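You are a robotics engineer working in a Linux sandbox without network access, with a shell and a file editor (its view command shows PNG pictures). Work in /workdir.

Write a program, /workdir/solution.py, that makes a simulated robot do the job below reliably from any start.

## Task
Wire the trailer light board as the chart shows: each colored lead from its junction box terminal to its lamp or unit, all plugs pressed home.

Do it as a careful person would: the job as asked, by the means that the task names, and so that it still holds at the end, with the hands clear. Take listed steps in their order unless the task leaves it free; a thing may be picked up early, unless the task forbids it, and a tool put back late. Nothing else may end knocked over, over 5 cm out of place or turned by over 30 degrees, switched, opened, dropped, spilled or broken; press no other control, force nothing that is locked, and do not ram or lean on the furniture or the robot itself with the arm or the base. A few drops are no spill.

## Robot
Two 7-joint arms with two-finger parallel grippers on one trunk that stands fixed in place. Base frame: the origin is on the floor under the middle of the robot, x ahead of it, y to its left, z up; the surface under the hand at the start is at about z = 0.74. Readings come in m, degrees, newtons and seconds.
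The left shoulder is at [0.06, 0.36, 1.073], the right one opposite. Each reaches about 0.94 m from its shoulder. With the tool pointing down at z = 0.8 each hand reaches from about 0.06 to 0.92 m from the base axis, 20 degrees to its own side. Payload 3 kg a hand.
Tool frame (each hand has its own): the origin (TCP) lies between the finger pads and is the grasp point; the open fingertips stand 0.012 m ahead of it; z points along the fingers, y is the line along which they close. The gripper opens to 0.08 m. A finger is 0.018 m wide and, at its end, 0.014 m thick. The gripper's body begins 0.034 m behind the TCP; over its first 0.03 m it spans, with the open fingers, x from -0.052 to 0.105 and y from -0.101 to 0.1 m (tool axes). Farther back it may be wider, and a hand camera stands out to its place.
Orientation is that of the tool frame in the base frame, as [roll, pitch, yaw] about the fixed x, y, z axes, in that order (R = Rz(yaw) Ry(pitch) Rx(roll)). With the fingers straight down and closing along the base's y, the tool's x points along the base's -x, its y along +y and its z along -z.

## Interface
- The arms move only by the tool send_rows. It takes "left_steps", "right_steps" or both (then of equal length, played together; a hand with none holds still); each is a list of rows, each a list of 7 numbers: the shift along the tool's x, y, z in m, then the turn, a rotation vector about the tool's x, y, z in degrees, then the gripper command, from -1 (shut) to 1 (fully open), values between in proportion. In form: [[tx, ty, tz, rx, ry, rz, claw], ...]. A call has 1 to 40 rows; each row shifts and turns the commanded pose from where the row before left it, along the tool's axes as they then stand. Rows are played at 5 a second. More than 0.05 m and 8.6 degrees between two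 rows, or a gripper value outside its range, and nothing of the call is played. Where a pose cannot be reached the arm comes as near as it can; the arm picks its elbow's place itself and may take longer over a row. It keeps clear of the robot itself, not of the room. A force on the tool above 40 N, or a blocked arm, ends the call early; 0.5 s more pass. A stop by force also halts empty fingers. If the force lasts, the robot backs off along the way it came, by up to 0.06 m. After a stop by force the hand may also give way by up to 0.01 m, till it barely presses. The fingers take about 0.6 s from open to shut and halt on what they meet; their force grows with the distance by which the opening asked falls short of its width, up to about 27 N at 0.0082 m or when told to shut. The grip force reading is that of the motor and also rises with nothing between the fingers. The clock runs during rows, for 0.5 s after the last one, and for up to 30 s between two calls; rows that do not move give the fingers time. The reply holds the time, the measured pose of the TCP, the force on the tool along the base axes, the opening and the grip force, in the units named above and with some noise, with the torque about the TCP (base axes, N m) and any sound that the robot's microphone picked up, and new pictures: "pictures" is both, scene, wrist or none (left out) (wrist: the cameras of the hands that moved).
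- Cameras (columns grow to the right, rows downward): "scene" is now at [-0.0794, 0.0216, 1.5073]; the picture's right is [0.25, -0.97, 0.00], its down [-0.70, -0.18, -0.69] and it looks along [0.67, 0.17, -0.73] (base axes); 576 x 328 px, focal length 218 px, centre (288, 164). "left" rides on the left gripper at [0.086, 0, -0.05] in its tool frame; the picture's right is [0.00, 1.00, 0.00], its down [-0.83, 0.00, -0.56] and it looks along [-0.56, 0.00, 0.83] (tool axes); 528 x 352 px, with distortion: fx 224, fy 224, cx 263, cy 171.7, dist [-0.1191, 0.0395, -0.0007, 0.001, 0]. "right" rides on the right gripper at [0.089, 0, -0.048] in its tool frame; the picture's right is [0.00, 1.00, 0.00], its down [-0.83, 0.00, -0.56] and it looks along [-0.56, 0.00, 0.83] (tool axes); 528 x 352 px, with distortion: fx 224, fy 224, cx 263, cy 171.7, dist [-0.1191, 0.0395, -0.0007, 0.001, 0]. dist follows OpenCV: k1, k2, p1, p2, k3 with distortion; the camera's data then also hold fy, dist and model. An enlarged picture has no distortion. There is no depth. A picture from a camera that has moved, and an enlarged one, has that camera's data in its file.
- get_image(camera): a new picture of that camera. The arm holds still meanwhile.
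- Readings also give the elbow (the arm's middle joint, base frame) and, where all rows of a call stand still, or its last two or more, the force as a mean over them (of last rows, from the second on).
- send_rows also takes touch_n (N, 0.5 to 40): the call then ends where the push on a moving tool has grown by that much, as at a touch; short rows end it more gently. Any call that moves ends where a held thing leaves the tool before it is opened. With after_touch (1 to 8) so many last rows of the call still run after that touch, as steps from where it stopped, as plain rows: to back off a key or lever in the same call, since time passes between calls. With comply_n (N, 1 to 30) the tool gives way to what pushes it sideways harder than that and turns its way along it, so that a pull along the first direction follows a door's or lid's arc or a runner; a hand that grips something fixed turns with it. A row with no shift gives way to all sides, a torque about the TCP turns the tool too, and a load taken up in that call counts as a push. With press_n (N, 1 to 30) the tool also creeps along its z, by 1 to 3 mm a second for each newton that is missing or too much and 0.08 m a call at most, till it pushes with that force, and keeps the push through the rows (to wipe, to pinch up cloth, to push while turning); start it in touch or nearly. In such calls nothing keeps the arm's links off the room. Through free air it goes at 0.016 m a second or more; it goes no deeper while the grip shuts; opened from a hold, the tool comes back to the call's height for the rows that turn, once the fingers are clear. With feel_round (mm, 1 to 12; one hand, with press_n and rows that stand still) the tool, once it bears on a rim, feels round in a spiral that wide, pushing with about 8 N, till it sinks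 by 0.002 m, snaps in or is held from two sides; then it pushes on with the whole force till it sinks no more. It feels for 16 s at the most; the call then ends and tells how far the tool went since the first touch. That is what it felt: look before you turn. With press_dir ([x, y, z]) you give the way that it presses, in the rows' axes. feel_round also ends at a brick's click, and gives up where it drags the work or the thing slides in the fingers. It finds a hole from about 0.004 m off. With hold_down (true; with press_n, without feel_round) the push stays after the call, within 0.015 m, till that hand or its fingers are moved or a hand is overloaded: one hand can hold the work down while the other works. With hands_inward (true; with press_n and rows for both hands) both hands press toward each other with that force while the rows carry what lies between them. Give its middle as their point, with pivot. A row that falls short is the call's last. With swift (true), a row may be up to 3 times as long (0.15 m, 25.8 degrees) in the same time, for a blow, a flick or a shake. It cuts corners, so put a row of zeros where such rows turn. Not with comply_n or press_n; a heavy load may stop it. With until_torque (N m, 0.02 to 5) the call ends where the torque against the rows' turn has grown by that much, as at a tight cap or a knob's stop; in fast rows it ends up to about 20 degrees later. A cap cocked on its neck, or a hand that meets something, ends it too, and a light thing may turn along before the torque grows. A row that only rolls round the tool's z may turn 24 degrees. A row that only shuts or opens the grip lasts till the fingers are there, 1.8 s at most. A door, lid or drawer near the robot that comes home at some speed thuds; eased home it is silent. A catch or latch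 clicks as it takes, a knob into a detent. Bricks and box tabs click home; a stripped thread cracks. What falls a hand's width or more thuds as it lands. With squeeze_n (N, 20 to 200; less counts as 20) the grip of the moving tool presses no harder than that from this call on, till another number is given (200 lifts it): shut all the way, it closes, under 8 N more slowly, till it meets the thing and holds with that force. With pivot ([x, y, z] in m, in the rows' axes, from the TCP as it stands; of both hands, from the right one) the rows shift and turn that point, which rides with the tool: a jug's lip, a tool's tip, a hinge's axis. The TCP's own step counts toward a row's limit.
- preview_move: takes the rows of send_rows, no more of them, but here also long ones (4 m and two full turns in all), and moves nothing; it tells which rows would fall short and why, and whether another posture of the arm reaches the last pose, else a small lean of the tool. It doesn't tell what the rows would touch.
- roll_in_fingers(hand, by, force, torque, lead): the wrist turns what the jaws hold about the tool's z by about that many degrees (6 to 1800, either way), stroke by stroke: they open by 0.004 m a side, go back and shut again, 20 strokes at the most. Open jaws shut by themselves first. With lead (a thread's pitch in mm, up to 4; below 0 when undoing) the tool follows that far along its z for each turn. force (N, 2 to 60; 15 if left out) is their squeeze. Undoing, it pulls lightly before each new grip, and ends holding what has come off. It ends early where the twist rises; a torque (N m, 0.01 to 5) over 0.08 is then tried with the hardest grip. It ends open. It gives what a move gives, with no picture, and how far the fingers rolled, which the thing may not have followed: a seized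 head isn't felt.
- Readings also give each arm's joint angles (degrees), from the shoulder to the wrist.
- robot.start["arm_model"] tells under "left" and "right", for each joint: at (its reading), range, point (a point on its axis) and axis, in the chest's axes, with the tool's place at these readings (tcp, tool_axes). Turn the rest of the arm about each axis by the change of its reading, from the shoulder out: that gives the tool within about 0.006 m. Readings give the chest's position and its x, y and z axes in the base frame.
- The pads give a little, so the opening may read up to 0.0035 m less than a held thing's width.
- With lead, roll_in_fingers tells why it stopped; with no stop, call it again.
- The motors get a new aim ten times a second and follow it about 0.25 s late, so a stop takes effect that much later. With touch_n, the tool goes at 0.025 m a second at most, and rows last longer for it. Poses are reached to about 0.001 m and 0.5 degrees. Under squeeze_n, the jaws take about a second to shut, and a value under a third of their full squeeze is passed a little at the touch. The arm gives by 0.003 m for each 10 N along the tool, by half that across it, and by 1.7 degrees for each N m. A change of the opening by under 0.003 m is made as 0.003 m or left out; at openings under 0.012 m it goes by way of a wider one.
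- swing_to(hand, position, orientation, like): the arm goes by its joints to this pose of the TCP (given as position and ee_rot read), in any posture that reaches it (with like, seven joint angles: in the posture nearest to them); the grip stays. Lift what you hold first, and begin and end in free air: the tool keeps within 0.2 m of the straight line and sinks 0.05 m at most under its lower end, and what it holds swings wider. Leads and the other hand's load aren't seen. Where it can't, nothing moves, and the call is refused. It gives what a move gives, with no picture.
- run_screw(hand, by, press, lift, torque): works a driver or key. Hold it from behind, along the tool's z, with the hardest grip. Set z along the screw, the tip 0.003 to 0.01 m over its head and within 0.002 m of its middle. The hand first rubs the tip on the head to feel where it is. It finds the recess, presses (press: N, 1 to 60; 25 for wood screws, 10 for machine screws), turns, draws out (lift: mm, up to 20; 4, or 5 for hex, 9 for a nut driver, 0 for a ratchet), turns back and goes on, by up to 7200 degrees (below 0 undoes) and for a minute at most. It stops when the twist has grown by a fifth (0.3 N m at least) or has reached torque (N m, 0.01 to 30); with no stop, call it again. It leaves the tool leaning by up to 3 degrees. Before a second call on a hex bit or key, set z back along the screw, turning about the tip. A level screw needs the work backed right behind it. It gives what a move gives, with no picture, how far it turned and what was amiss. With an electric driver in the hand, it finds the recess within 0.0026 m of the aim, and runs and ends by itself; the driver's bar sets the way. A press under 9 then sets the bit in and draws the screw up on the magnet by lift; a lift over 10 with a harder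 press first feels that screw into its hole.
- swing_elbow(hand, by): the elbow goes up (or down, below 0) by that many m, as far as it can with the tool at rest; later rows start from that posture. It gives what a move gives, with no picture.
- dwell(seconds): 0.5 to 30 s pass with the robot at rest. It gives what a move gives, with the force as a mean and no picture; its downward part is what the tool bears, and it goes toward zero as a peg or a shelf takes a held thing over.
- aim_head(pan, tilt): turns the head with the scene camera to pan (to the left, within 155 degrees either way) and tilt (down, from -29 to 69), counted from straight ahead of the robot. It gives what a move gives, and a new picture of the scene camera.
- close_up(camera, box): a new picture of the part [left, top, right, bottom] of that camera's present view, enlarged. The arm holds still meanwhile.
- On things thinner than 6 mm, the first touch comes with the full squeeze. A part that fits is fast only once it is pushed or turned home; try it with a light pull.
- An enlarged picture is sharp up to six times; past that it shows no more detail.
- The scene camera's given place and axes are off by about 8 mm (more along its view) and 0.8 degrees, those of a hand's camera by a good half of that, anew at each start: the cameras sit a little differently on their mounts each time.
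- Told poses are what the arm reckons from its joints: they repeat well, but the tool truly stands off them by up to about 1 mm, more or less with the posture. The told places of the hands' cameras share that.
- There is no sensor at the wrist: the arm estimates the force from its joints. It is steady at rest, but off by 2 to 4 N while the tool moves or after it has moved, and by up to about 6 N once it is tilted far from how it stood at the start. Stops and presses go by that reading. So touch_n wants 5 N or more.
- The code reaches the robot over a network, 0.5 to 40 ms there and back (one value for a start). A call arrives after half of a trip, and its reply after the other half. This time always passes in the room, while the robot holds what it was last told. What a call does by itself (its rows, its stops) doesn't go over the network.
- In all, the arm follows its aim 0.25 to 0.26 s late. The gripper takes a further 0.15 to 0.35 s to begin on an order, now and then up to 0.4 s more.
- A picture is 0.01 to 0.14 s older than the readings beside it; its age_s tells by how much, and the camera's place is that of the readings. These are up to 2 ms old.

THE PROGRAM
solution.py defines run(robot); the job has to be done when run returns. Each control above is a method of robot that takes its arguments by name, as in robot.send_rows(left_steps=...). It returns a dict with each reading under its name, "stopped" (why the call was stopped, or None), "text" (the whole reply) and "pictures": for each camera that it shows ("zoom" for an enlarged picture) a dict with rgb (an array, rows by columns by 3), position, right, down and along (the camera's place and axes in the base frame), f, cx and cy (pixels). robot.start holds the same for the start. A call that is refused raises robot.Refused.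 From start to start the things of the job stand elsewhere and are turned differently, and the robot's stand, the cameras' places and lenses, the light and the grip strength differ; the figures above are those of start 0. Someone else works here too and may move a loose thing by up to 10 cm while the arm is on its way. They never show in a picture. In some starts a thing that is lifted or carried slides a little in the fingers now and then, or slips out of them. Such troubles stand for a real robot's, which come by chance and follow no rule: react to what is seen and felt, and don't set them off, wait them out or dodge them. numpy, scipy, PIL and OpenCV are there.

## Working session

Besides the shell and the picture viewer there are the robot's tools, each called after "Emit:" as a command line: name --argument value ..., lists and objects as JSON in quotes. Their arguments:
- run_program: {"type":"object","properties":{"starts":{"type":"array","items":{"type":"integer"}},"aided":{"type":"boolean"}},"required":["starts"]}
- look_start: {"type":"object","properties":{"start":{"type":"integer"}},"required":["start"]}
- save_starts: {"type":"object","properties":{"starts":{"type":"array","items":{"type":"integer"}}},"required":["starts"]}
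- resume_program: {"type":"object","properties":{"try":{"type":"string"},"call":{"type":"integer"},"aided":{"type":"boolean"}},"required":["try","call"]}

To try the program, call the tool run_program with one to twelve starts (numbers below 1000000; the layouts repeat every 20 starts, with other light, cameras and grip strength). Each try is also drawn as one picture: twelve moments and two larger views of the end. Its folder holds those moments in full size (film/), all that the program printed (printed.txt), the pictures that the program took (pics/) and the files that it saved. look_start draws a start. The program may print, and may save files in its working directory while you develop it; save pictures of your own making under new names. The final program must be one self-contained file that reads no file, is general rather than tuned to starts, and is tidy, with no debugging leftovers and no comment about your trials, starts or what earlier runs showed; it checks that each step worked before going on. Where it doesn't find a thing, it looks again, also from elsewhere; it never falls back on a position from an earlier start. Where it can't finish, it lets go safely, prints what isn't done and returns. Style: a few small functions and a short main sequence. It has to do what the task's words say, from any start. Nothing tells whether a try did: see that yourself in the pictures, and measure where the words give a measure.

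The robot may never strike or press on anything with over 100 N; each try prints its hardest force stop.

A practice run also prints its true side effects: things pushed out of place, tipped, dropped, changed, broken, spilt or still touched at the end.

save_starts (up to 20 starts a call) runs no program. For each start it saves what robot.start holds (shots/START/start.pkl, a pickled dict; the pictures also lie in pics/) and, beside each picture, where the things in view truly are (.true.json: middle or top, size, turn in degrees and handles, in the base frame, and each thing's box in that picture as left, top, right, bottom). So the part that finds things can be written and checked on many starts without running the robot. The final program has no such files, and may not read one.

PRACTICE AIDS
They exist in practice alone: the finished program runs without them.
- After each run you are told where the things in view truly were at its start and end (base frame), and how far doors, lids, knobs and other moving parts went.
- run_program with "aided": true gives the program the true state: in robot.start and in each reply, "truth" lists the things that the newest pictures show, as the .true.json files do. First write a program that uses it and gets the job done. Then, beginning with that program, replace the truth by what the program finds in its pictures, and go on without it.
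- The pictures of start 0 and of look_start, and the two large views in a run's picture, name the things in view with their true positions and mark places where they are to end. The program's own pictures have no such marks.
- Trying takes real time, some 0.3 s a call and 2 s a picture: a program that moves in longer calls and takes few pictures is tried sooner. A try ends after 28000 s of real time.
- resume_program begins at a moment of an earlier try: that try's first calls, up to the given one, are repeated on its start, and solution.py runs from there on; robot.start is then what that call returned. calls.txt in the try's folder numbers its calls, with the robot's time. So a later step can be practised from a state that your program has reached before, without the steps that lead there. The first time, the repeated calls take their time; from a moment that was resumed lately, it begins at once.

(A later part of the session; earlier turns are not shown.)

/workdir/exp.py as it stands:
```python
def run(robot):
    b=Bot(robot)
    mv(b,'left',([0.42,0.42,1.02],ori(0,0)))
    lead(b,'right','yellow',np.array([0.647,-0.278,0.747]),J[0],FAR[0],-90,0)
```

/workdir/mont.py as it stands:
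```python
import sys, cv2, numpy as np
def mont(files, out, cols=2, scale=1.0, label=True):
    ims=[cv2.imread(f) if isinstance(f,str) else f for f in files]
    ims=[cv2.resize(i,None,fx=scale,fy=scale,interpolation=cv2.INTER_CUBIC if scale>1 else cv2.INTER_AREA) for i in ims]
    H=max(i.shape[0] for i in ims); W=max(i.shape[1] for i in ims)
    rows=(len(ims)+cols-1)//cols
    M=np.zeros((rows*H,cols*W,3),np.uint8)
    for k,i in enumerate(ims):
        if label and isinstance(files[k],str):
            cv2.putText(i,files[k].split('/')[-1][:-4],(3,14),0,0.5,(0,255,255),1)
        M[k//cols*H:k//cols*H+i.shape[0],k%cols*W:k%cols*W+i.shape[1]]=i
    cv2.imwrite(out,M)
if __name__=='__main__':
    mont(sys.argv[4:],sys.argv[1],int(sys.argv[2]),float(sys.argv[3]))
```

View /workdir/start0/pics/000_scene.png

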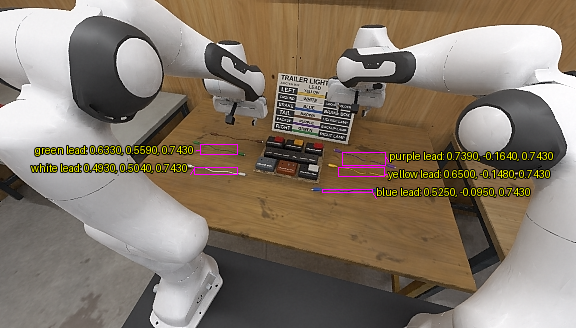

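```bash
cd /workdir; ls runs/010_start0 runs/010_start0/pics runs/010_start0/film; cat runs/010_start0/printed.txt | cut -c1-250; cat shots/0/pics/000_scene.true.json | head -c 2500
```

```text
runs/010_start0:
calls.txt
film
film.png
pics
printed.txt
solution.py

runs/010_start0/film:
00_0s.png
01_7s.png
02_19s.png
03_26s.png
04_32s.png
05_43s.png
06_52s.png
07_63s.png
08_68s.png
09_75s.png
10_86s.png
11_90s.png

runs/010_start0/pics:
000_left.json
000_left.png
000_right.json
000_right.png
000_scene.json
000_scene.png
003_right.json
003_right.png
006_right.json
006_right.png
015_zoom.json
015_zoom.png
020_zoom.json
020_zoom.png
024_left.json
024_left.png
025_zoom.json
025_zoom.png
037_left.json
037_left.png
039_zoom.json
039_zoom.png
042_right.json
042_right.png
044_right.json
044_right.png
053_zoom.json
053_zoom.png
058_zoom.json
058_zoom.png
062_left.json
062_left.png
063_zoom.json
063_zoom.png
075_left.json
075_left.png
077_zoom.json
077_zoom.png
pick yellow [ 0.647 -0.278  0.747] [-0.0872 -0.9962  0.    ] 90
   gripped 0.0128
   taken 0.013 [-1.1, 1.2, -0.3] [3.9, -2.3, 0.8]
   above: centre off [-0.0004 -0.001   0.003 ] tilt 1 tcp off [-0.0001 -0.0004  0.0042]
   ins 0 [0.6541, 0.2857, 0.8202] [-179.8, 12.0, 89.8] F [1.2, -0.6, 0.6] 0.0128 []
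   ins 1 [0.6542, 0.2854, 0.8177] [-179.8, 12.0, 89.8] F [0.4, -0.8, 1.0] 0.0128 []
   ins 2 [0.6546, 0.2858, 0.815] [-179.9, 12.0, 89.8] F [2.0, -0.9, 2.8] 0.0132 []
   ins 3 [0.6547, 0.2857, 0.8135] [179.8, 12.0, 89.7] F [2.2, -0.8, 5.8] 0.0132 []
   ins 4 [0.6549, 0.2856, 0.8122] [179.8, 12.0, 89.7] F [0.9, -0.2, 8.4] 0.0132 []
   ins 5 [0.6549, 0.2856, 0.8114] [179.8, 12.0, 89.7] F [-0.5, -0.5, 12.4] 0.0132 []
   ins 6 [0.6553, 0.2857, 0.8104] [179.8, 12.0, 89.7] F [-2.0, -0.1, 17.1] 0.0132 []
  ! left err [-0.0013  0.0002 -0.0073] 0.0 [0.1, 0.0, -0.3] [25.9, 22.7, -21.9, 116.3, 29.2, 45.1, -106.0] []
   after (array([0.656, 0.285, 0.801]), array([-0.1045, -0.9945,  0.    ]), 2)
  ! right err [ 0.0026 -0.0036  0.0024] 0.2 [0.5, -1.2, 2.0] [32.0, 58.1, 42.5, 66.4, -38.0, 68.9, 73.7] []
pick yellow [0.498 0.264 0.755] [-0.9816 -0.1908  0.    ] 53
   gripped 0.0132
  ! left err [-0.0049 -0.001  -0.0011] 0.9 [-15.6, 0.5, 3.8] [100.7, -27.1, -101.1, 145.0, 47.3, 26.1, -42.5] []
   taken 0.0132 [-8.8, 0.8, 5.1] [13.0, -2.6, -4.3]
  ! right err [-0.0037  0.0022  0.003 ] 0.8 [4.1, -1.7, 0.5] [-0.3, 75.4, 64.7, 88.0, -55.7, 22.3, -22.9] []
   above: centre off [0.0076 0.     0.001 ] tilt 3 tcp off [-0.0001  0.0006  0.0041]
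   ins 0 [0.7284, 0.3046, 0.82] [179.9, 12.0, -179.9] F [-1.2, -1.0, 0.5] 0.0132 []
   ins 1 [0.7287, 0.3046, 0.818] [179.9, 12.1, -179.9] F [-0.2, -0.5, 3.2] 0.013 []
   ins 2 [0.7288, 0.3044, 0.8179] [179.9, 12.2, -179.9] F [-2.0, -0.4, 9.7] 0.013 []
   ins 3 [0.7297, 0.3038, 0.8177] [179.9, 12.4, -179.9] F [-2.1, -0.5, 12.3] 0.013 []
   ins 4 [0.7302, 0.3037, 0.8175] [179.9, 12.6, -179.9] F [-2.1, -0.3, 17.9] 0.013 []
   ins 5 [0.7309, 0.3034, 0.8172] [179.9, 12.9, -179.9] F [-1.6, 0.9, 23.0] 0.013 []
   ins 6 [0.7317, 0.3036, 0.8137] [-180.0, 13.0, -179.9] F [1.6, -0.7, 21.0] 0.0132 []
  ! left err [-0.0021  0.0011 -0.0119] 1.1 [-0.5, 0.3, -0.4] [137.6, -43.2, -127.2, 105.7, -51.2, 43.3, 36.0] []
   after (array([0.759, 0.345, 0.749]), array([-0.7071,  0.7071,  0.    ]), 81)
{"time_s": 0.0, "things": [{"name": "yellow lead", "centre": [0.65, -0.148, 0.743], "corners": [[0.648, -0.257, 0.747], [0.648, -0.257, 0.747], [0.652, -0.039, 0.747], [0.652, -0.039, 0.747]], "top_z": 0.747, "box": [338, 167, 384, 176]}, {"name": "yellow plug", "centre": [0.653, -0.017, 0.747], "size": [0.014, 0.014, 0.048], "yaw": 2.0, "tilt": 90, "foot_top_z": [0.74, 0.754]}, {"name": "yellow plug", "centre": [0.647, -0.278, 0.747], "size": [0.014, 0.014, 0.048], "yaw": 175.0, "tilt": 90, "foot_top_z": [0.74, 0.754]}, {"name": "white lead", "centre": [0.493, 0.504, 0.743], "corners": [[0.487, 0.613, 0.747], [0.498, 0.395, 0.747], [0.498, 0.395, 0.747], [0.487, 0.613, 0.747]], "top_z": 0.747, "box": [194, 167, 237, 174]}, {"name": "white plug", "centre": [0.486, 0.635, 0.747], "size": [0.014, 0.014, 0.048], "yaw": 4.0, "tilt": 90, "foot_top_z": [0.739, 0.755]}, {"name": "white plug", "centre": [0.499, 0.373, 0.747], "size": [0.014, 0.014, 0.048], "yaw": -178.0, "tilt": 90, "foot_top_z": [0.739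, 0.755]}, {"name": "blue lead", "centre": [0.525, -0.095, 0.743], "corners": [[0.501, 0.011, 0.747], [0.55, -0.201, 0.747], [0.55, -0.201, 0.747], [0.501, 0.011, 0.747]], "top_z": 0.747, "box": [322, 189, 372, 192]}, {"name": "blue plug", "centre": [0.496, 0.032, 0.747], "size": [0.014, 0.014, 0.048], "yaw": 16.0, "tilt": 90, "foot_top_z": [0.74, 0.754]}, {"name": "blue plug", "centre": [0.555, -0.222, 0.747], "size": [0.014, 0.014, 0.048], "yaw": -170.0, "tilt": 90, "foot_top_z": [0.74, 0.754]}, {"name": "brown lead", "centre": [0.734, 0.503, 0.743], "corners": [[0.732, 0.612, 0.747], [0.734, 0.394, 0.747], [0.734, 0.394, 0.747], [0.732, 0.612, 0.747]], "top_z": 0.747}, {"name": "brown plug", "centre": [0.732, 0.633, 0.747], "size": [0.014, 0.014, 0.048], "yaw": 1.0, "tilt": 90, "foot_top_z": [0.739, 0.755]}, {"name": "brown plug", "centre": [0.734, 0.372, 0.747], "size": [0.014, 0.014, 0.048], "yaw": 180.0, "tilt": 90, "foot_top_z": [0.739, 0.755]}, {"name": "purple lead", "centre": [0.739, -0.164, 0.743], "corners": [[0.72, -0.271, 0.747], [0.72, -0.271, 0.747], [0.758, -0.057, 0.747], [0.758, -0.057, 0.747]], "top_z": 0.747, "box": [342, 152, 385, 165]}, {"name": "purple plug", "centre": [0.762, -0.035, 0.747], "size": [0.014, 0.014, 0.048], "yaw": -7.0, "tilt": 90, "foot_top_z": [0.74, 0.754]}, {"name": "purple plug", "centre": [0.717, -0.293, 0.747], "size": [0.014, 0.014, 0.048], "yaw": 167.0, "tilt": 90, "foot_top_z": [0.74, 0.754]}, {"name": "green lead", 
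```

View /workdir/runs/010_start0/film.png

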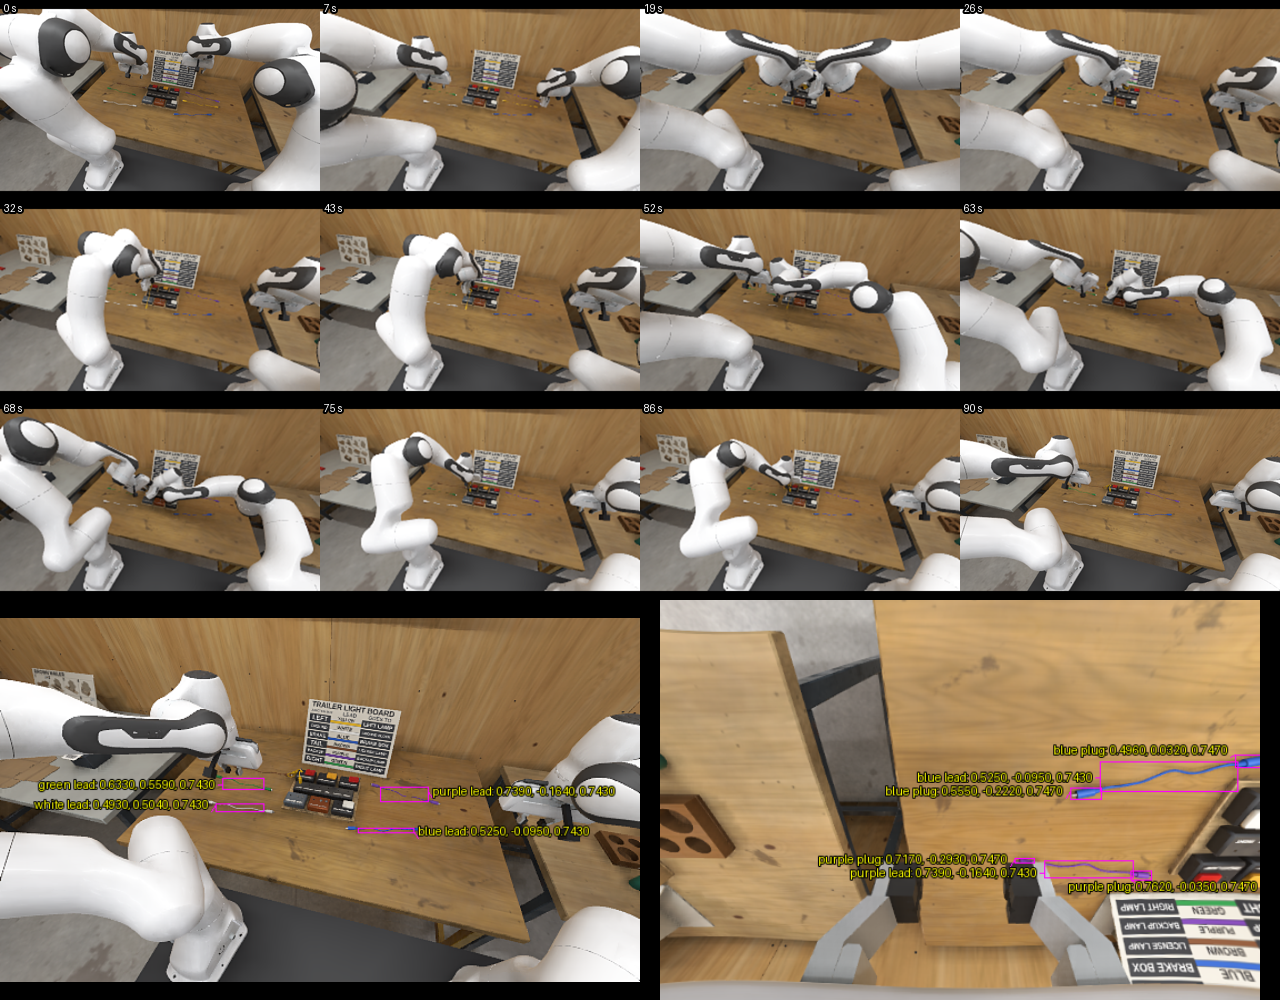

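```bash
cd /workdir; python3 mont.py view/a.png 3 1 runs/010_start0/pics/0{15,20,25,39,53,58}_zoom.png
```

```text
(no output)
```

View /workdir/view/a.png

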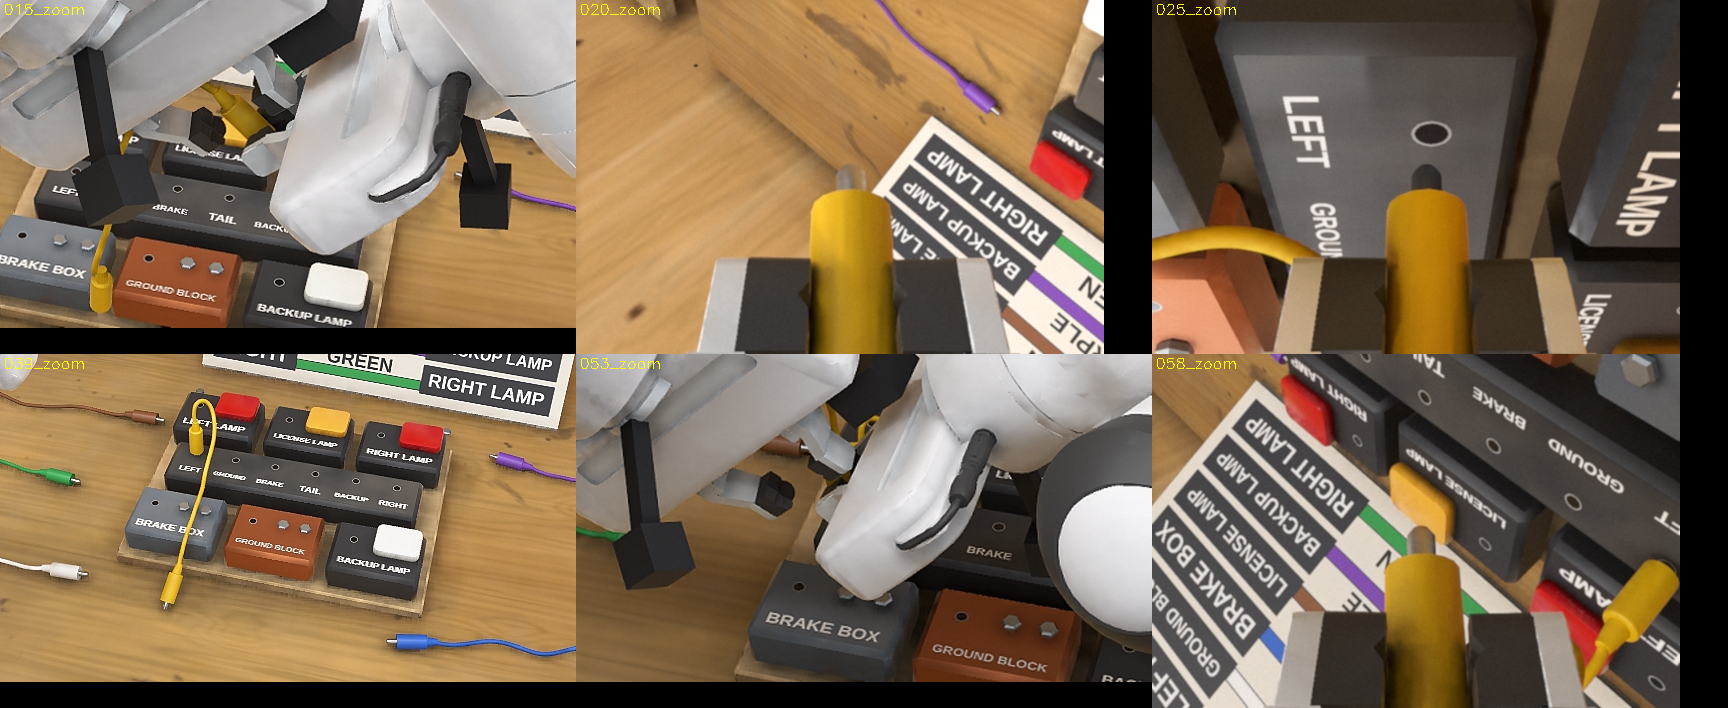

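```bash
cd /workdir; cat > tab.py <<'E'
import json,glob,numpy as np
B=[(.6544,.18),(.63,-.02),(.70,.02),(.62,.02),(.62,.08),(.62,.14),(.65,.02),(.65,.08),(.62,.07),(.65,.13),(.68,.06),(.758,.176),(.61,.08),(.67,.19),(.62,0),(.63,.03),(.68,.04),(.73,.12),(.63,.17),(.62,.09)]
def things(s):
    T={}
    for f in glob.glob(f'shots/{s}/pics/*.true.json'):
        for t in json.load(open(f))['things']: T[(t['name'],tuple(t['centre']))]=t
    return list(T.values())
if __name__=='__main__':
    names=set()
    for s in range(20):
        T=things(s); names|={t['name'] for t in T}
        line=f'{s:2d} '
        for col in ('brown','green','white','purple','yellow','blue'):
            P=[t for t in T if t['name']==col+' plug']
            P.sort(key=lambda t:abs(t['centre'][1]-B[s][1]))
            o=''
            for t in P:
                c=np.array(t['centre'][:2]); a=np.radians(t['yaw']); c=c+0.013*np.array([-np.sin(a),np.cos(a)])
                r=min(np.hypot(c[0]-.06,c[1]-.36),np.hypot(c[0]-.06,c[1]+.36))
                o+='(%+.2f %+.2f r%.2f)'%(c[0]-B[s][0],c[1]-B[s][1],r)
            line+=col[:2]+o.ljust(38) if col in('brown','purple') else ''
        print(line,[ (t['name'],t['centre'],t.get('yaw'),t.get('size')) for t in T if 'plug' not in t['name'] and 'lead' not in t['name']])
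    print(names)
E
python3 tab.py
```

```text
 0 br(+0.08 +0.18 r0.67)(+0.08 +0.47 r0.73)pu(+0.11 -0.20 r0.78)(+0.06 -0.49 r0.66) []
 1 br(+0.18 +0.14 r0.79)(+0.09 +0.41 r0.66)pu(+0.12 -0.22 r0.70)(+0.18 -0.50 r0.77) []
 2 br(+0.05 +0.24 r0.70)(+0.11 +0.52 r0.77)pu(+0.02 -0.20 r0.69)(+0.09 -0.48 r0.73) []
 3 br(+0.11 +0.24 r0.68)(+0.09 +0.53 r0.67)pu(+0.09 -0.20 r0.68)(+0.06 -0.48 r0.63) []
 4 br(+0.18 +0.21 r0.74)(+0.09 +0.48 r0.68)pu(+0.11 -0.22 r0.70)(+0.07 -0.50 r0.64) []
 5 br(+0.07 +0.20 r0.63)(+0.05 +0.49 r0.67)pu(+0.08 -0.24 r0.69)(+0.14 -0.52 r0.70) []
 6 br(+0.11 +0.23 r0.71)(+0.16 +0.51 r0.77)pu(+0.12 -0.19 r0.73)(+0.21 -0.46 r0.80) []
 7 br(+0.09 +0.24 r0.68)(+0.04 +0.52 r0.67)pu(+0.05 -0.24 r0.67)(+0.12 -0.52 r0.71) []
 8 br(+0.07 +0.21 r0.63)(+0.06 +0.50 r0.65)pu(+0.19 -0.20 r0.79)(+0.14 -0.48 r0.70) []
 9 br(+0.07 +0.20 r0.66)(+0.15 +0.48 r0.78)pu(+0.06 -0.19 r0.72)(+0.09 -0.47 r0.68) []
10 br(+0.18 +0.06 r0.83)(+0.17 +0.35 r0.79)pu(+0.08 -0.26 r0.72)(+0.05 -0.55 r0.68) []
11 br(+0.11 +0.22 r0.81)(+0.05 +0.50 r0.81)pu(-0.00 -0.18 r0.78)(+0.00 -0.47 r0.70) []
12 br(+0.13 +0.20 r0.68)(+0.11 +0.49 r0.69)pu(+0.12 -0.19 r0.71)(+0.06 -0.47 r0.61) []
13 br(+0.08 +0.22 r0.69)(+0.13 +0.50 r0.81)pu(+0.06 -0.23 r0.74)(-0.05 -0.50 r0.56) []
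14 br(+0.18 +0.12 r0.78)(+0.06 +0.38 r0.62)pu(+0.06 -0.25 r0.63)(+0.10 -0.53 r0.68) []
15 br(+0.12 +0.22 r0.70)(+0.08 +0.51 r0.67)pu(+0.06 -0.19 r0.66)(+0.07 -0.48 r0.65) []
16 br(+0.12 +0.19 r0.75)(+0.11 +0.48 r0.75)pu(+0.19 -0.18 r0.84)(+0.07 -0.44 r0.69) []
17 br(+0.11 +0.23 r0.78)(+0.06 +0.52 r0.78)pu(+0.12 -0.19 r0.84)(+0.11 -0.48 r0.78) []
18 br(+0.14 +0.19 r0.71)(+0.20 +0.47 r0.83)pu(+0.12 -0.20 r0.77)(+0.09 -0.48 r0.66) []
19 br(+0.15 +0.19 r0.71)(+0.18 +0.48 r0.77)pu(+0.06 -0.21 r0.67)(+0.12 -0.49 r0.68) []
{'green plug', 'purple lead', 'purple plug', 'brown lead', 'blue lead', 'brown plug', 'yellow plug', 'white lead', 'white plug', 'yellow lead', 'green lead', 'blue plug'}
```

```bash
cd /workdir; mkdir -p src old; mv base.py proto.py exp.py geo1.py geo2.py geo3.py old/; cat > src/a_motion.py <<'E'
"""Wires the trailer light board.

A plug lies flat but has to go in upright, so one hand (the giver) picks it up by its sides
and passes it to the other (the inserter), which takes it from behind and presses it home.
"""
import cv2
import numpy as np
from scipy import ndimage
from scipy.optimize import least_squares
from scipy.spatial.transform import Rotation

AHEAD, LEFT, UP = np.eye(3)
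DOWN = Rotation.from_euler("y", 180, degrees=True)


class Trouble(Exception):
    """A step did not work."""


def unit(v):
    return np.asarray(v, float) / np.linalg.norm(v)


def turn(axis, degrees):
    return Rotation.from_euler(axis, degrees, degrees=True)


def facing(yaw, tilt=0):
    """Fingers down. At yaw 0 the camera is on the robot's side; a tilt above 0 raises it."""
    return turn("z", yaw) * DOWN * turn("y", tilt)


def frame(z, x):
    z = unit(z)
    x = unit(x - (x @ z) * z)
    return Rotation.from_matrix(np.c_[x, np.cross(z, x), z])


class Arm:
    def __init__(self, robot, readings, name):
        self.robot, self.readings, self.name = robot, readings, name
        self.side = 1 if name == "left" else -1
        self.shoulder = np.array([0.06, 0.36 * self.side, 1.073])
        self.outward = -90 * self.side
        self.gap = 0.08

    def read(self, what):
        return np.array(self.readings[f"{self.name}_{what}"])

    @property
    def pose(self):
        return self.read("position"), Rotation.from_euler("xyz", self.read("ee_rot"), degrees=True)

    @property
    def holds(self):
        return self.gap == 0 and 0.009 < self.read("opening") < 0.018

    def angles(self, rot):
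        """An orientation as a lean and a yaw within the wrist's range, to be blended."""
        q = (rot * DOWN.inv()).as_quat()
        middle = -65 * self.side
        yaw = (np.degrees(2 * np.arctan2(q[2], q[3])) - middle + 180) % 360 - 180 + middle
        return np.r_[(rot * DOWN.inv() * turn("z", -yaw)).as_rotvec(degrees=True), yaw]

    def count(self, start, end, step):
        swing = np.linalg.norm(self.angles(end[1]) - self.angles(start[1]))
        return int(np.ceil(max(1, np.linalg.norm(end[0] - start[0]) / step, swing / 7)))

    def rows(self, start, end, count):
        (p, rot), rows = start, []
        for t in np.arange(1, count + 1) / count:
            a = (1 - t) * self.angles(start[1]) + t * self.angles(end[1])
            q, to = (1 - t) * start[0] + t * end[0], Rotation.from_rotvec(a[:3], degrees=True) * facing(a[3])
            rows.append(np.r_[rot.inv().apply(q - p), (rot.inv() * to).as_rotvec(degrees=True),
                              self.gap / 0.04 - 1].tolist())
            p, rot = q, to
        return rows

    def go(self, *poses, gap=None, **options):
        self.gap = self.gap if gap is None else gap
        move({self: poses}, **options)

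    def shift(self, by, **options):
        p, rot = self.pose
        self.go((p + by, rot), **options)

    def grip(self, gap):
        self.go(gap=gap, rest=4)

    def park(self):
        """Returns to a place high at the arm's own side, in its plain posture."""
        place = np.array([0.45, 0.42 * self.side, 1.03])
        self.go((place, facing(0)), loose=True)
        self.readings.update(self.robot.swing_to(hand=self.name, position=place.tolist(), orientation=[180, 0, 180],
                                                 like=[0, -20, 0, 140, 0, 30, 0]))


def move(routes, step=0.04, rest=0, loose=False):
    """Takes one or both arms through their poses, in step with each other."""
    arms = list(routes)
    at, rows = {arm: arm.pose for arm in arms}, {arm: [] for arm in arms}
    for poses in zip(*routes.values()):
        count = max(arm.count(at[arm], pose, step) for arm, pose in zip(arms, poses))
        for arm, pose in zip(arms, poses):
            rows[arm] += arm.rows(at[arm], pose, count)
            at[arm] = pose
    for arm in arms:
        rows[arm] += [[0, 0, 0, 0, 0, 0, arm.gap / 0.04 - 1]] * rest
    for first in range(0, len(rows[arms[0]]), 40):
        reply = arms[0].robot.send_rows(**{f"{arm.name}_steps": rows[arm][first:first + 40] for arm in arms})
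        arms[0].readings.update(reply)
        if reply["stopped"]:
            raise Trouble(f"a move was stopped: {reply['stopped']}")
    for arm in arms:
        if not loose and np.linalg.norm(arm.pose[0] - at[arm][0]) > 0.015:
            raise Trouble(f"the {arm.name} hand fell short of its place")

E
cat > src/p_proto.py <<'E'

np.set_printoptions(precision=4, suppress=True, linewidth=200)
TABLE=0.74
B0=np.array([0.6544,0.180,0.782])
J=[B0+[0,0.105-0.042*k,0] for k in range(6)]; FAR=[B0+[0.075,0.124-0.1*k,0] for k in range(3)]; NEAR=[B0+[-0.079,0.124-0.1*k,0] for k in range(3)]
def extras(r):
    return [l for l in r['text'].split('\n') if not l.startswith(('left_','right_','time_s','chest','head','stops so','left joints allow','right joints allow','picture','truth'))]
_move=move
def move(routes,**kw):
    try: _move(routes,**kw)
    finally:
        for a,poses in routes.items():
            r=a.readings; e=a.pose[0]-poses[-1][0] if poses else np.zeros(3)
            if extras(r) or np.linalg.norm(e)>0.003 or np.linalg.norm(a.read('ft_force'))>8:
                print('   ! t',r['time_s'],a.name,'err',e,'F',a.read('ft_force'),'q',a.read('joint angles'),extras(r))
def truth(a,col,near):
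    r=a.robot.get_image(camera=a.name)
    t=min([t for t in r['truth'] if t['name']==col+' plug'],key=lambda t:np.linalg.norm(np.array(t['centre'])-near))
    return np.array(t['centre']),turn('z',t['yaw']).apply(LEFT),t['tilt']
def scene(a,pt,half):
    c=a.robot.start['pictures']['scene']
    d=np.array(pt)-c['position']; z=d@c['along']
    u=c['cx']+c['f']*(d@c['right'])/z; v=c['cy']+c['f']*(d@c['down'])/z; w=c['f']*half/z
    H,W=c['rgb'].shape[:2]
    a.robot.close_up(camera='scene',box=[int(max(0,u-w)),int(max(0,v-w*H/W)),int(min(W,u+w)),int(min(H,v+w*H/W))])
def pick(a,col,c,d):
    R=frame(-UP,d); p=c+0.013*d; p[2]=0.7537
    a.go((p+0.08*UP,R),gap=0.034,rest=1)
    c,d,tilt=truth(a,col,c); print('pick',a.name,col,c,d,tilt,'q',a.read('joint angles')); R=frame(-UP,d); p=c+0.013*d; p[2]=0.7537
    a.go((p+0.02*UP,R),(p,R),step=0.02,rest=1)
    a.grip(0)
    if not a.holds: raise Trouble('missed')
LEAN=12
def presenting(g): return facing(g.outward,-45)
def hand_over(g,i):
    pg,Rg=g.pose; d=Rg.apply([1,0,0]); tip=pg+Rg.apply([0.011,0,0.0067])
    Ri=frame(d,-AHEAD)*turn('y',-LEAN); pi=tip-0.032*d-Ri.apply([0,0,0.005])
    i.go((pi+Ri.apply([0.05,0,-0.07]),Ri),gap=0.036)
    i.go((pi+Ri.apply([0.04,0,-0.008]),Ri),(pi,Ri),step=0.015,rest=1)
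    i.grip(0); print('   taken',i.read('opening'),i.read('ft_force'),g.read('ft_force'),'qi',i.read('joint angles'),'qg',g.read('joint angles'))
    scene(i,tip,0.2)
    g.grip(0.034)
    g.go((pg+Rg.apply([0.02,0,-0.05]),Rg),(pg+[0,0.2*g.side,0.08],facing(g.outward,-20)))
def lay(a,R,x,y,z):
    """drags toward own side, ending at y"""
    s=a.side
    a.go((np.array([x,y-0.22*s,1.03]),R))
    a.go((np.array([x,y-0.19*s,0.96]),R),(np.array([x,y-0.09*s,z+0.03]),R),(np.array([x,y,z]),R),step=0.025)
def insert(i,col,S,R):
    off=-R.apply([0,0,0.005])+0.032*UP
    i.go((S+off+0.015*UP,R),step=0.025,rest=1)
    c,_,tilt=truth(i,col,i.pose[0]); print('   above: centre off',c-S-0.039*UP,'tilt',tilt,'tcp off',i.pose[0]-S-off-0.015*UP,'q',i.read('joint angles'))
    i.robot.close_up(camera=i.name,box=[200,130,326,250])
    i.go((S+off+0.002*UP,R),rest=2)
    f0=i.read('ft_force'); way=unit(R.apply(UP)-UP)
    for target in (18,33,33,33,33):
        f=(i.read('ft_force')-f0)[2]
        if f>30: break
        i.shift(way*(target-f)/3200+(-0.002*UP if target==18 else 0),step=0.004,rest=3,loose=True)
        print('     push',i.pose[0]-S-off,i.read('ft_force')-f0)
    i.shift(-way*((i.read('ft_force')-f0)[2]-2)/3200,rest=2,loose=True)
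    print('     eased',i.pose[0]-S-off,i.read('ft_force')-f0)
    scene(i,S+0.03*UP,0.25)
    i.grip(0.026); i.shift(0.1*UP,step=0.025)
    print('   after',truth(i,col,S),S)
def wire(i,g,col,S1,S2,c,d):
    xs=B0[0]-0.23; s=i.side
    if np.sign(c[1]-B0[1])==s:
        i.go((np.r_[c[:2],1.0],frame(-UP,d)))
        pick(i,col,c,d); i.shift(0.29*UP); 
        R=facing(i.outward); lay(i,R,xs,0.2*s,0.756); i.grip(0.034); i.shift(0.1*UP)
        c,d,_=truth(i,col,np.array([xs,-0.05*s,0.747])); scene(i,[xs,0.1*s,0.74],0.35); i.park()
    g.go((np.r_[c[:2],1.0],frame(-UP,d)))
    pick(g,col,c,d); g.shift(0.29*UP)
    g.go((np.array([xs,g.pose[0][1],1.04]),g.pose[1]),(np.array([xs,-0.03*s,1.02]),presenting(g)))
    hand_over(g,i)
    R=facing(i.outward,-LEAN)
    g.go((np.array([xs,-0.3*s,1.0]),facing(g.outward)))
    lay(i,R,xs,0.2*s,0.80)
    c,d,tilt=truth(i,col,np.array([xs,0,0.747])); print('   laid',c,d,tilt,'from',c-i.pose[0])
    scene(i,[xs,0.1*s,0.76],0.35)
    pick(g,col,c,d)
    scene(i,[xs,0.1*s,0.76],0.35)
    rel=np.array([0,-0.12*s,0.03]); pi=i.pose[0]
    up=np.r_[pi[:2],0.93]; over=np.r_[S1[:2],0.93]
    move({i:[(up,R),(over,R),(S1+0.06*UP,R)],g:[(up+rel,presenting(g)),(over+rel,presenting(g)),(S1+[0,-0.11*s,0.13],presenting(g))]},step=0.03)
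    insert(i,col,S1,R)
    H=S1+[-0.08,-0.03*s,0.135]
    i.go((S1+[-0.1,0.13*s,0.2],R))
    g.go((H,presenting(g)),step=0.025)
    hand_over(g,i)
    g.park()
    R=facing(0,-LEAN)
    i.go((np.r_[(S1[:2]+S2[:2])/2,0.92],R),(S2+0.09*UP,R),step=0.025)
    insert(i,col,S2,R)
    i.park()
    scene(i,B0+[-0.02,0,0.02],0.25)
def run(robot):
    readings=dict(robot.start); L,Rr=Arm(robot,readings,'left'),Arm(robot,readings,'right')
    L.park(); Rr.park(); print(L.read('joint angles'),Rr.read('joint angles'))
    D=lambda yaw:turn('z',yaw).apply(LEFT)
    jobs=[(L,Rr,'blue',J[2],NEAR[0],[0.555,-0.222,0.747],D(-170)),(L,Rr,'white',J[1],NEAR[1],[0.486,0.635,0.747],D(4))]
    for i,g,col,S1,S2,c,d in jobs:
        wire(i,g,col,S1,S2,np.array(c),d)
E
cat src/a_motion.py src/p_proto.py > solution.py; python3 -c "import solution"
```

```text
(no output)
```

Emit:
run_program --starts '[0]' --aided true

```text
start 0: the program ran to its end; ended at 235 s after 150 calls; force stops 0; side effects: none; picture: runs/011_start0/film.png
truly, at the start (base frame, m): yellow lead middle [0.65, -0.148, 0.743]; yellow plug middle [0.653, -0.017, 0.747], turned 2.0 degrees; yellow plug middle [0.647, -0.278, 0.747], turned 175.0 degrees; white lead middle [0.493, 0.504, 0.743]; white plug middle [0.486, 0.635, 0.747], turned 4.0 degrees; white plug middle [0.499, 0.373, 0.747], turned -178.0 degrees; blue lead middle [0.525, -0.095, 0.743]; blue plug middle [0.496, 0.032, 0.747], turned 16.0 degrees; blue plug middle [0.555, -0.222, 0.747], turned -170.0 degrees; brown lead middle [0.734, 0.503, 0.743]; brown plug middle [0.732, 0.633, 0.747], turned 1.0 degrees; brown plug middle [0.734, 0.372, 0.747], turned 180.0 degrees; purple lead middle [0.739, -0.164, 0.743];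 purple plug middle [0.762, -0.035, 0.747], turned -7.0 degrees; purple plug middle [0.717, -0.293, 0.747], turned 167.0 degrees; green lead middle [0.633, 0.559, 0.743]
truly, at the end (base frame, m): yellow lead middle [0.65, -0.148, 0.743]; yellow plug middle [0.653, -0.017, 0.747], turned 2.0 degrees; yellow plug middle [0.647, -0.278, 0.747], turned 175.0 degrees; white lead middle [0.629, 0.26, 0.813]; white plug middle [0.577, 0.204, 0.797], turned -134.0 degrees; white plug middle [0.661, 0.317, 0.762], turned 91.0 degrees; blue lead middle [0.624, 0.272, 0.816]; blue plug middle [0.576, 0.304, 0.797], turned 121.0 degrees; blue plug middle [0.655, 0.201, 0.797], turned 172.0 degrees; brown lead middle [0.734, 0.503, 0.743]; brown plug middle [0.732, 0.633, 0.747], turned 1.0 degrees; brown plug middle [0.734, 0.372, 0.747], turned 180.0 degrees; purple lead middle [0.739, -0.164, 0.743]; purple plug middle [0.762, -0.035, 0.747], turned -7.0 degrees; purple plug middle [0.717, -0.293, 0.747], turned 167.0 degrees; green lead middle [0.633, 0.559, 0.743]
011 0.0005] [-0.9  1.5  3.7]
   ! t 183.6 left err [-0.0017 -0.0014 -0.0024] F [0.2 1.3 9. ] q [  1.9  33.1   7.9 115.3  14.9  30.7 -94.5] []
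     push [ 0.0014 -0.0013 -0.011 ] [ 0.3 -0.4  0.5]
   ! t 185.3 left err [0.0015 0.0008 0.0077] F [-3.9  2.6 24.7] q [  2.   33.6   7.9 114.9  14.7  30.3 -94.4] []
     push [ 0.0029 -0.0016 -0.0134] [-3.8  0.9 16.2]
   ! t 186.8 left err [-0.0004 -0.0003 -0.0016] F [-3.8  2.3 20.4] q [  3.5  34.5   6.4 114.4  16.1  30.5 -95.2] []
     push [ 0.0025 -0.0024 -0.0202] [-3.7  0.6 11.9]
   ! t 188.4 left err [0.0002 0.0007 0.0062] F [-7.2  4.4 33.8] q [  3.6  34.6   6.3 114.2  15.9  30.6 -95. ] []
     push [ 0.0027 -0.0024 -0.0206] [-7.1  2.7 25.3]
   ! t 189.5 left err [-0.0003 -0.0006 -0.0067] F [-0.3  1.8 20.4] q [  3.4  34.4   6.5 114.5  16.   30.3 -95.3] []
     eased [ 0.0024 -0.0022 -0.0201] [-0.2  0.1 11.9]
   ! t 192.9 left err [-0.0027 -0.0011 -0.0109] F [ 0.   0.4 -0.3] q [  3.   23.4   6.6 116.2  14.5  39.6 -92.3] []
   after (array([0.675, 0.21 , 0.79 ]), array([-0.9135,  0.4067,  0.    ]), 127) [0.6544 0.243  0.782 ]
   taken 0.0132 [-1.1 -1.5  2.2] [ 4.4  2.1 -1.5] qi [ -0.2   7.5   5.4 136.6  74.5  43.6 -50.4] qg [ -4.4  66.   60.8  94.2 -36.5  19.7 -36.6]
   above: centre off [-0.0004  0.      0.002 ] tilt 4 tcp off [0.0006 0.0003 0.0002] q [ 25.4  20.2  -8.2 137.2  -4.8  11.3  22.7]
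     push [ 0.0009  0.0002 -0.0037] [-0.3  1.7  5.1]
   ! t 223.0 left err [-0.0001 -0.0003  0.0049] F [-4.8  1.3 17.2] q [ 25.1  24.   -7.9 136.2  -4.5   8.3  22.8] []
     push [ 0.0017 -0.0001 -0.0075] [-4.6  2.5 17.5]
   ! t 224.5 left err [-0.0003  0.      0.0007] F [-6.1  2.5 17.2] q [ 25.1  24.7  -7.9 136.1  -4.5   7.7  22.8] ['heard: snap']
     push [ 0.0019 -0.0001 -0.0116] [-5.9  3.7 17.5]
   ! t 226.0 left err [-0.0004  0.      0.0046] F [-10.4   4.3  28.3] q [ 25.2  24.8  -8.  136.1  -4.5   7.4  22.9] []
     push [ 0.002  -0.0001 -0.0118] [-10.2   5.5  28.6]
   ! t 227.4 left err [0.0001 0.     0.0007] F [-11.5   4.2  30.6] q [ 25.3  25.   -8.  136.1  -4.5   7.2  22.9] []
     push [ 0.0022 -0.0001 -0.0125] [-11.3   5.4  30.9]
   ! t 228.5 left err [ 0.0009  0.     -0.009 ] F [-1.7 -0.2 10.2] q [ 25.1  24.8  -7.9 136.2  -4.5   7.3  22.8] []
     eased [ 0.0022 -0.0001 -0.0125] [-1.5  1.  10.5]
   ! t 231.9 left err [ 0.0001 -0.0002 -0.0043] F [-0.2 -1.4 -0.5] q [ 25.4  10.5  -8.4 137.5  -5.5  20.5  22.5] []
   after (array([0.577, 0.204, 0.797]), array([ 0.7193, -0.6947,  0.    ]), 3) [0.5754 0.204  0.782 ]
```

```bash
cd /workdir; cut -c1-200 runs/011_start0/printed.txt | grep -v '^   ! .*\[\]$'; ls runs/011_start0/pics | grep png | tr '\n' ' '
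```

```text
[ -8.9 -24.    0.2 149.9   0.1  54.   -8.8] [ -9.2 -24.    0.5 149.8   0.3  54.2  -8.9]
pick right blue [ 0.555 -0.222  0.747] [ 0.1736 -0.9848  0.    ] 90 q [ 10.5  18.4   3.2 135.1  -2.1  26.1 -84.6]
   taken 0.0132 [ 0.8  3.4 -0.7] [ 3.  -2.2  0.8] qi [ 35.6 -11.   10.7 145.   83.9  21.  -23.1] qg [  36.4  -11.6   -0.5  146.3   70.    37.5 -109.6]
   laid [0.484 0.023 0.749] [-0.3746 -0.9272  0.    ] 80 from [ 0.0592 -0.1765 -0.0501]
pick right blue [0.484 0.023 0.749] [-0.3746 -0.9272  0.    ] 80 q [ 25.1  25.   15.9 125.  -13.2  31.5 -17.5]
   above: centre off [-0.0004 -0.001  -0.003 ] tilt 1 tcp off [-0.0003 -0.0002  0.0004] q [  4.4  30.7   9.1 114.7  13.3  33.  -89. ]
     push [ 0.0009  0.0005 -0.0016] [-4.1  3.3  9. ]
   ! t 54.6 left err [0.0003 0.0001 0.0024] F [-2.3  3.  13.1] q [  6.2  33.5   7.4 113.9  15.2  30.9 -90.7] ['heard: snap']
     push [ 0.0012 -0.0002 -0.0067] [-5.8  3.6 12.6]
     push [ 0.0015 -0.0006 -0.009 ] [-10.9   5.3  23.8]
     push [ 0.0016 -0.0006 -0.0091] [-12.5   6.2  28. ]
     push [ 0.0009 -0.0009 -0.0129] [-10.3   4.5  23.8]
     eased [ 0.0008 -0.0008 -0.0129] [-3.   1.3  8.9]
   after (array([0.655, 0.201, 0.797]), array([-0.1392, -0.9903,  0.    ]), 1) [0.6544 0.201  0.782 ]
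   taken 0.013 [-0.5  0.2  0.4] [ 2.2 -1.2  0.2] qi [  3.7   8.3   7.3 135.4  76.2  39.9 -47.8] qg [ -5.1  54.2  54.9 103.6  -7.7  14.3 -57. ]
   above: centre off [0.0006 0.     0.002 ] tilt 1 tcp off [0.0002 0.0003 0.0003] q [ 14.6  18.   -7.3 141.3   4.1   8.9   3.6]
     push [ 0.0008  0.     -0.0043] [ 1.  -0.1  1.9]
   ! t 92.0 left err [-0.0008  0.      0.0028] F [-5.5  0.3 11.1] q [ 13.5  22.6  -6.  140.2   5.1   5.6   3.4] ['heard: snap']
     push [ 0.001   0.     -0.0112] [-5.1  0.6  9.5]
     push [ 0.0015  0.0001 -0.0121] [-9.2  1.4 24.9]
     push [ 0.0023 -0.0001 -0.0145] [-5.8  2.6 24.6]
     push [ 0.0023 -0.0001 -0.0145] [-7.3  3.5 30.1]
     eased [ 0.0024 -0.0002 -0.0145] [ 1.3  2.6 11.2]
   after (array([0.576, 0.304, 0.797]), array([-0.8572, -0.515 ,  0.    ]), 0) [0.5754 0.304  0.782 ]
pick left white [0.486 0.635 0.747] [-0.0698  0.9976  0.    ] 90 q [ -13.    20.   -19.6  134.3   14.3   27.5 -130.5]
pick right white [ 0.442 -0.073  0.747] [0.1219 0.9925 0.    ] 90 q [-77.6 -33.  120.3 136.1  50.5  37.4 100.4]
   taken 0.0132 [1.4 0.7 1.1] [3.1 0.1 1.5] qi [ 35.7 -11.2  10.6 145.1  82.8  21.  -22.1] qg [   3.3  -13.2   31.1  145.6   75.2   44.1 -112.1]
   laid [ 0.445 -0.023  0.749] [-0.4384 -0.8988  0.    ] 100 from [ 0.0203 -0.2229 -0.0516]
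pick right white [ 0.445 -0.022  0.749] [-0.4226 -0.9063  0.    ] 100 q [ -6.5  24.6  43.6 135.4 -34.3  31.    0.6]
   above: centre off [-0.0014  0.     -0.    ] tilt 179 tcp off [-0.0008  0.0001  0.0008] q [  2.1  29.5   7.4 116.3  14.9  33.4 -93.6]
     push [0.0031 0.0011 0.0005] [-0.9  1.5  3.7]
     push [ 0.0014 -0.0013 -0.011 ] [ 0.3 -0.4  0.5]
     push [ 0.0029 -0.0016 -0.0134] [-3.8  0.9 16.2]
     push [ 0.0025 -0.0024 -0.0202] [-3.7  0.6 11.9]
     push [ 0.0027 -0.0024 -0.0206] [-7.1  2.7 25.3]
     eased [ 0.0024 -0.0022 -0.0201] [-0.2  0.1 11.9]
   after (array([0.675, 0.21 , 0.79 ]), array([-0.9135,  0.4067,  0.    ]), 127) [0.6544 0.243  0.782 ]
   taken 0.0132 [-1.1 -1.5  2.2] [ 4.4  2.1 -1.5] qi [ -0.2   7.5   5.4 136.6  74.5  43.6 -50.4] qg [ -4.4  66.   60.8  94.2 -36.5  19.7 -36.6]
   above: centre off [-0.0004  0.      0.002 ] tilt 4 tcp off [0.0006 0.0003 0.0002] q [ 25.4  20.2  -8.2 137.2  -4.8  11.3  22.7]
     push [ 0.0009  0.0002 -0.0037] [-0.3  1.7  5.1]
     push [ 0.0017 -0.0001 -0.0075] [-4.6  2.5 17.5]
   ! t 224.5 left err [-0.0003  0.      0.0007] F [-6.1  2.5 17.2] q [ 25.1  24.7  -7.9 136.1  -4.5   7.7  22.8] ['heard: snap']
     push [ 0.0019 -0.0001 -0.0116] [-5.9  3.7 17.5]
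     push [ 0.002  -0.0001 -0.0118] [-10.2   5.5  28.6]
     push [ 0.0022 -0.0001 -0.0125] [-11.3   5.4  30.9]
     eased [ 0.0022 -0.0001 -0.0125] [-1.5  1.  10.5]
   after (array([0.577, 0.204, 0.797]), array([ 0.7193, -0.6947,  0.    ]), 3) [0.5754 0.204  0.782 ]
000_left.png 000_right.png 000_scene.png 009_right.png 019_zoom.png 027_left.png 028_zoom.png 031_right.png 034_zoom.png 038_left.png 039_zoom.png 049_zoom.png 052_left.png 060_zoom.png 070_left.png 071_zoom.png 080_zoom.png 084_left.png 087_zoom.png 091_left.png 101_left.png 102_zoom.png 108_right.png 118_zoom.png 126_left.png 127_zoom.png 129_right.png 132_zoom.png 136_left.png 137_zoom.png 146_zoom.png 149_left.png 156_zoom.png 164_left.png 165_zoom.png 174_zoom.png 177_left.png 181_zoom.png 
```

```bash
cd /workdir; python3 mont.py view/a.png 3 1 runs/011_start0/pics/{028,034,049,060,080,087,102,118,181}_zoom.png
```

```text
(no output)
```

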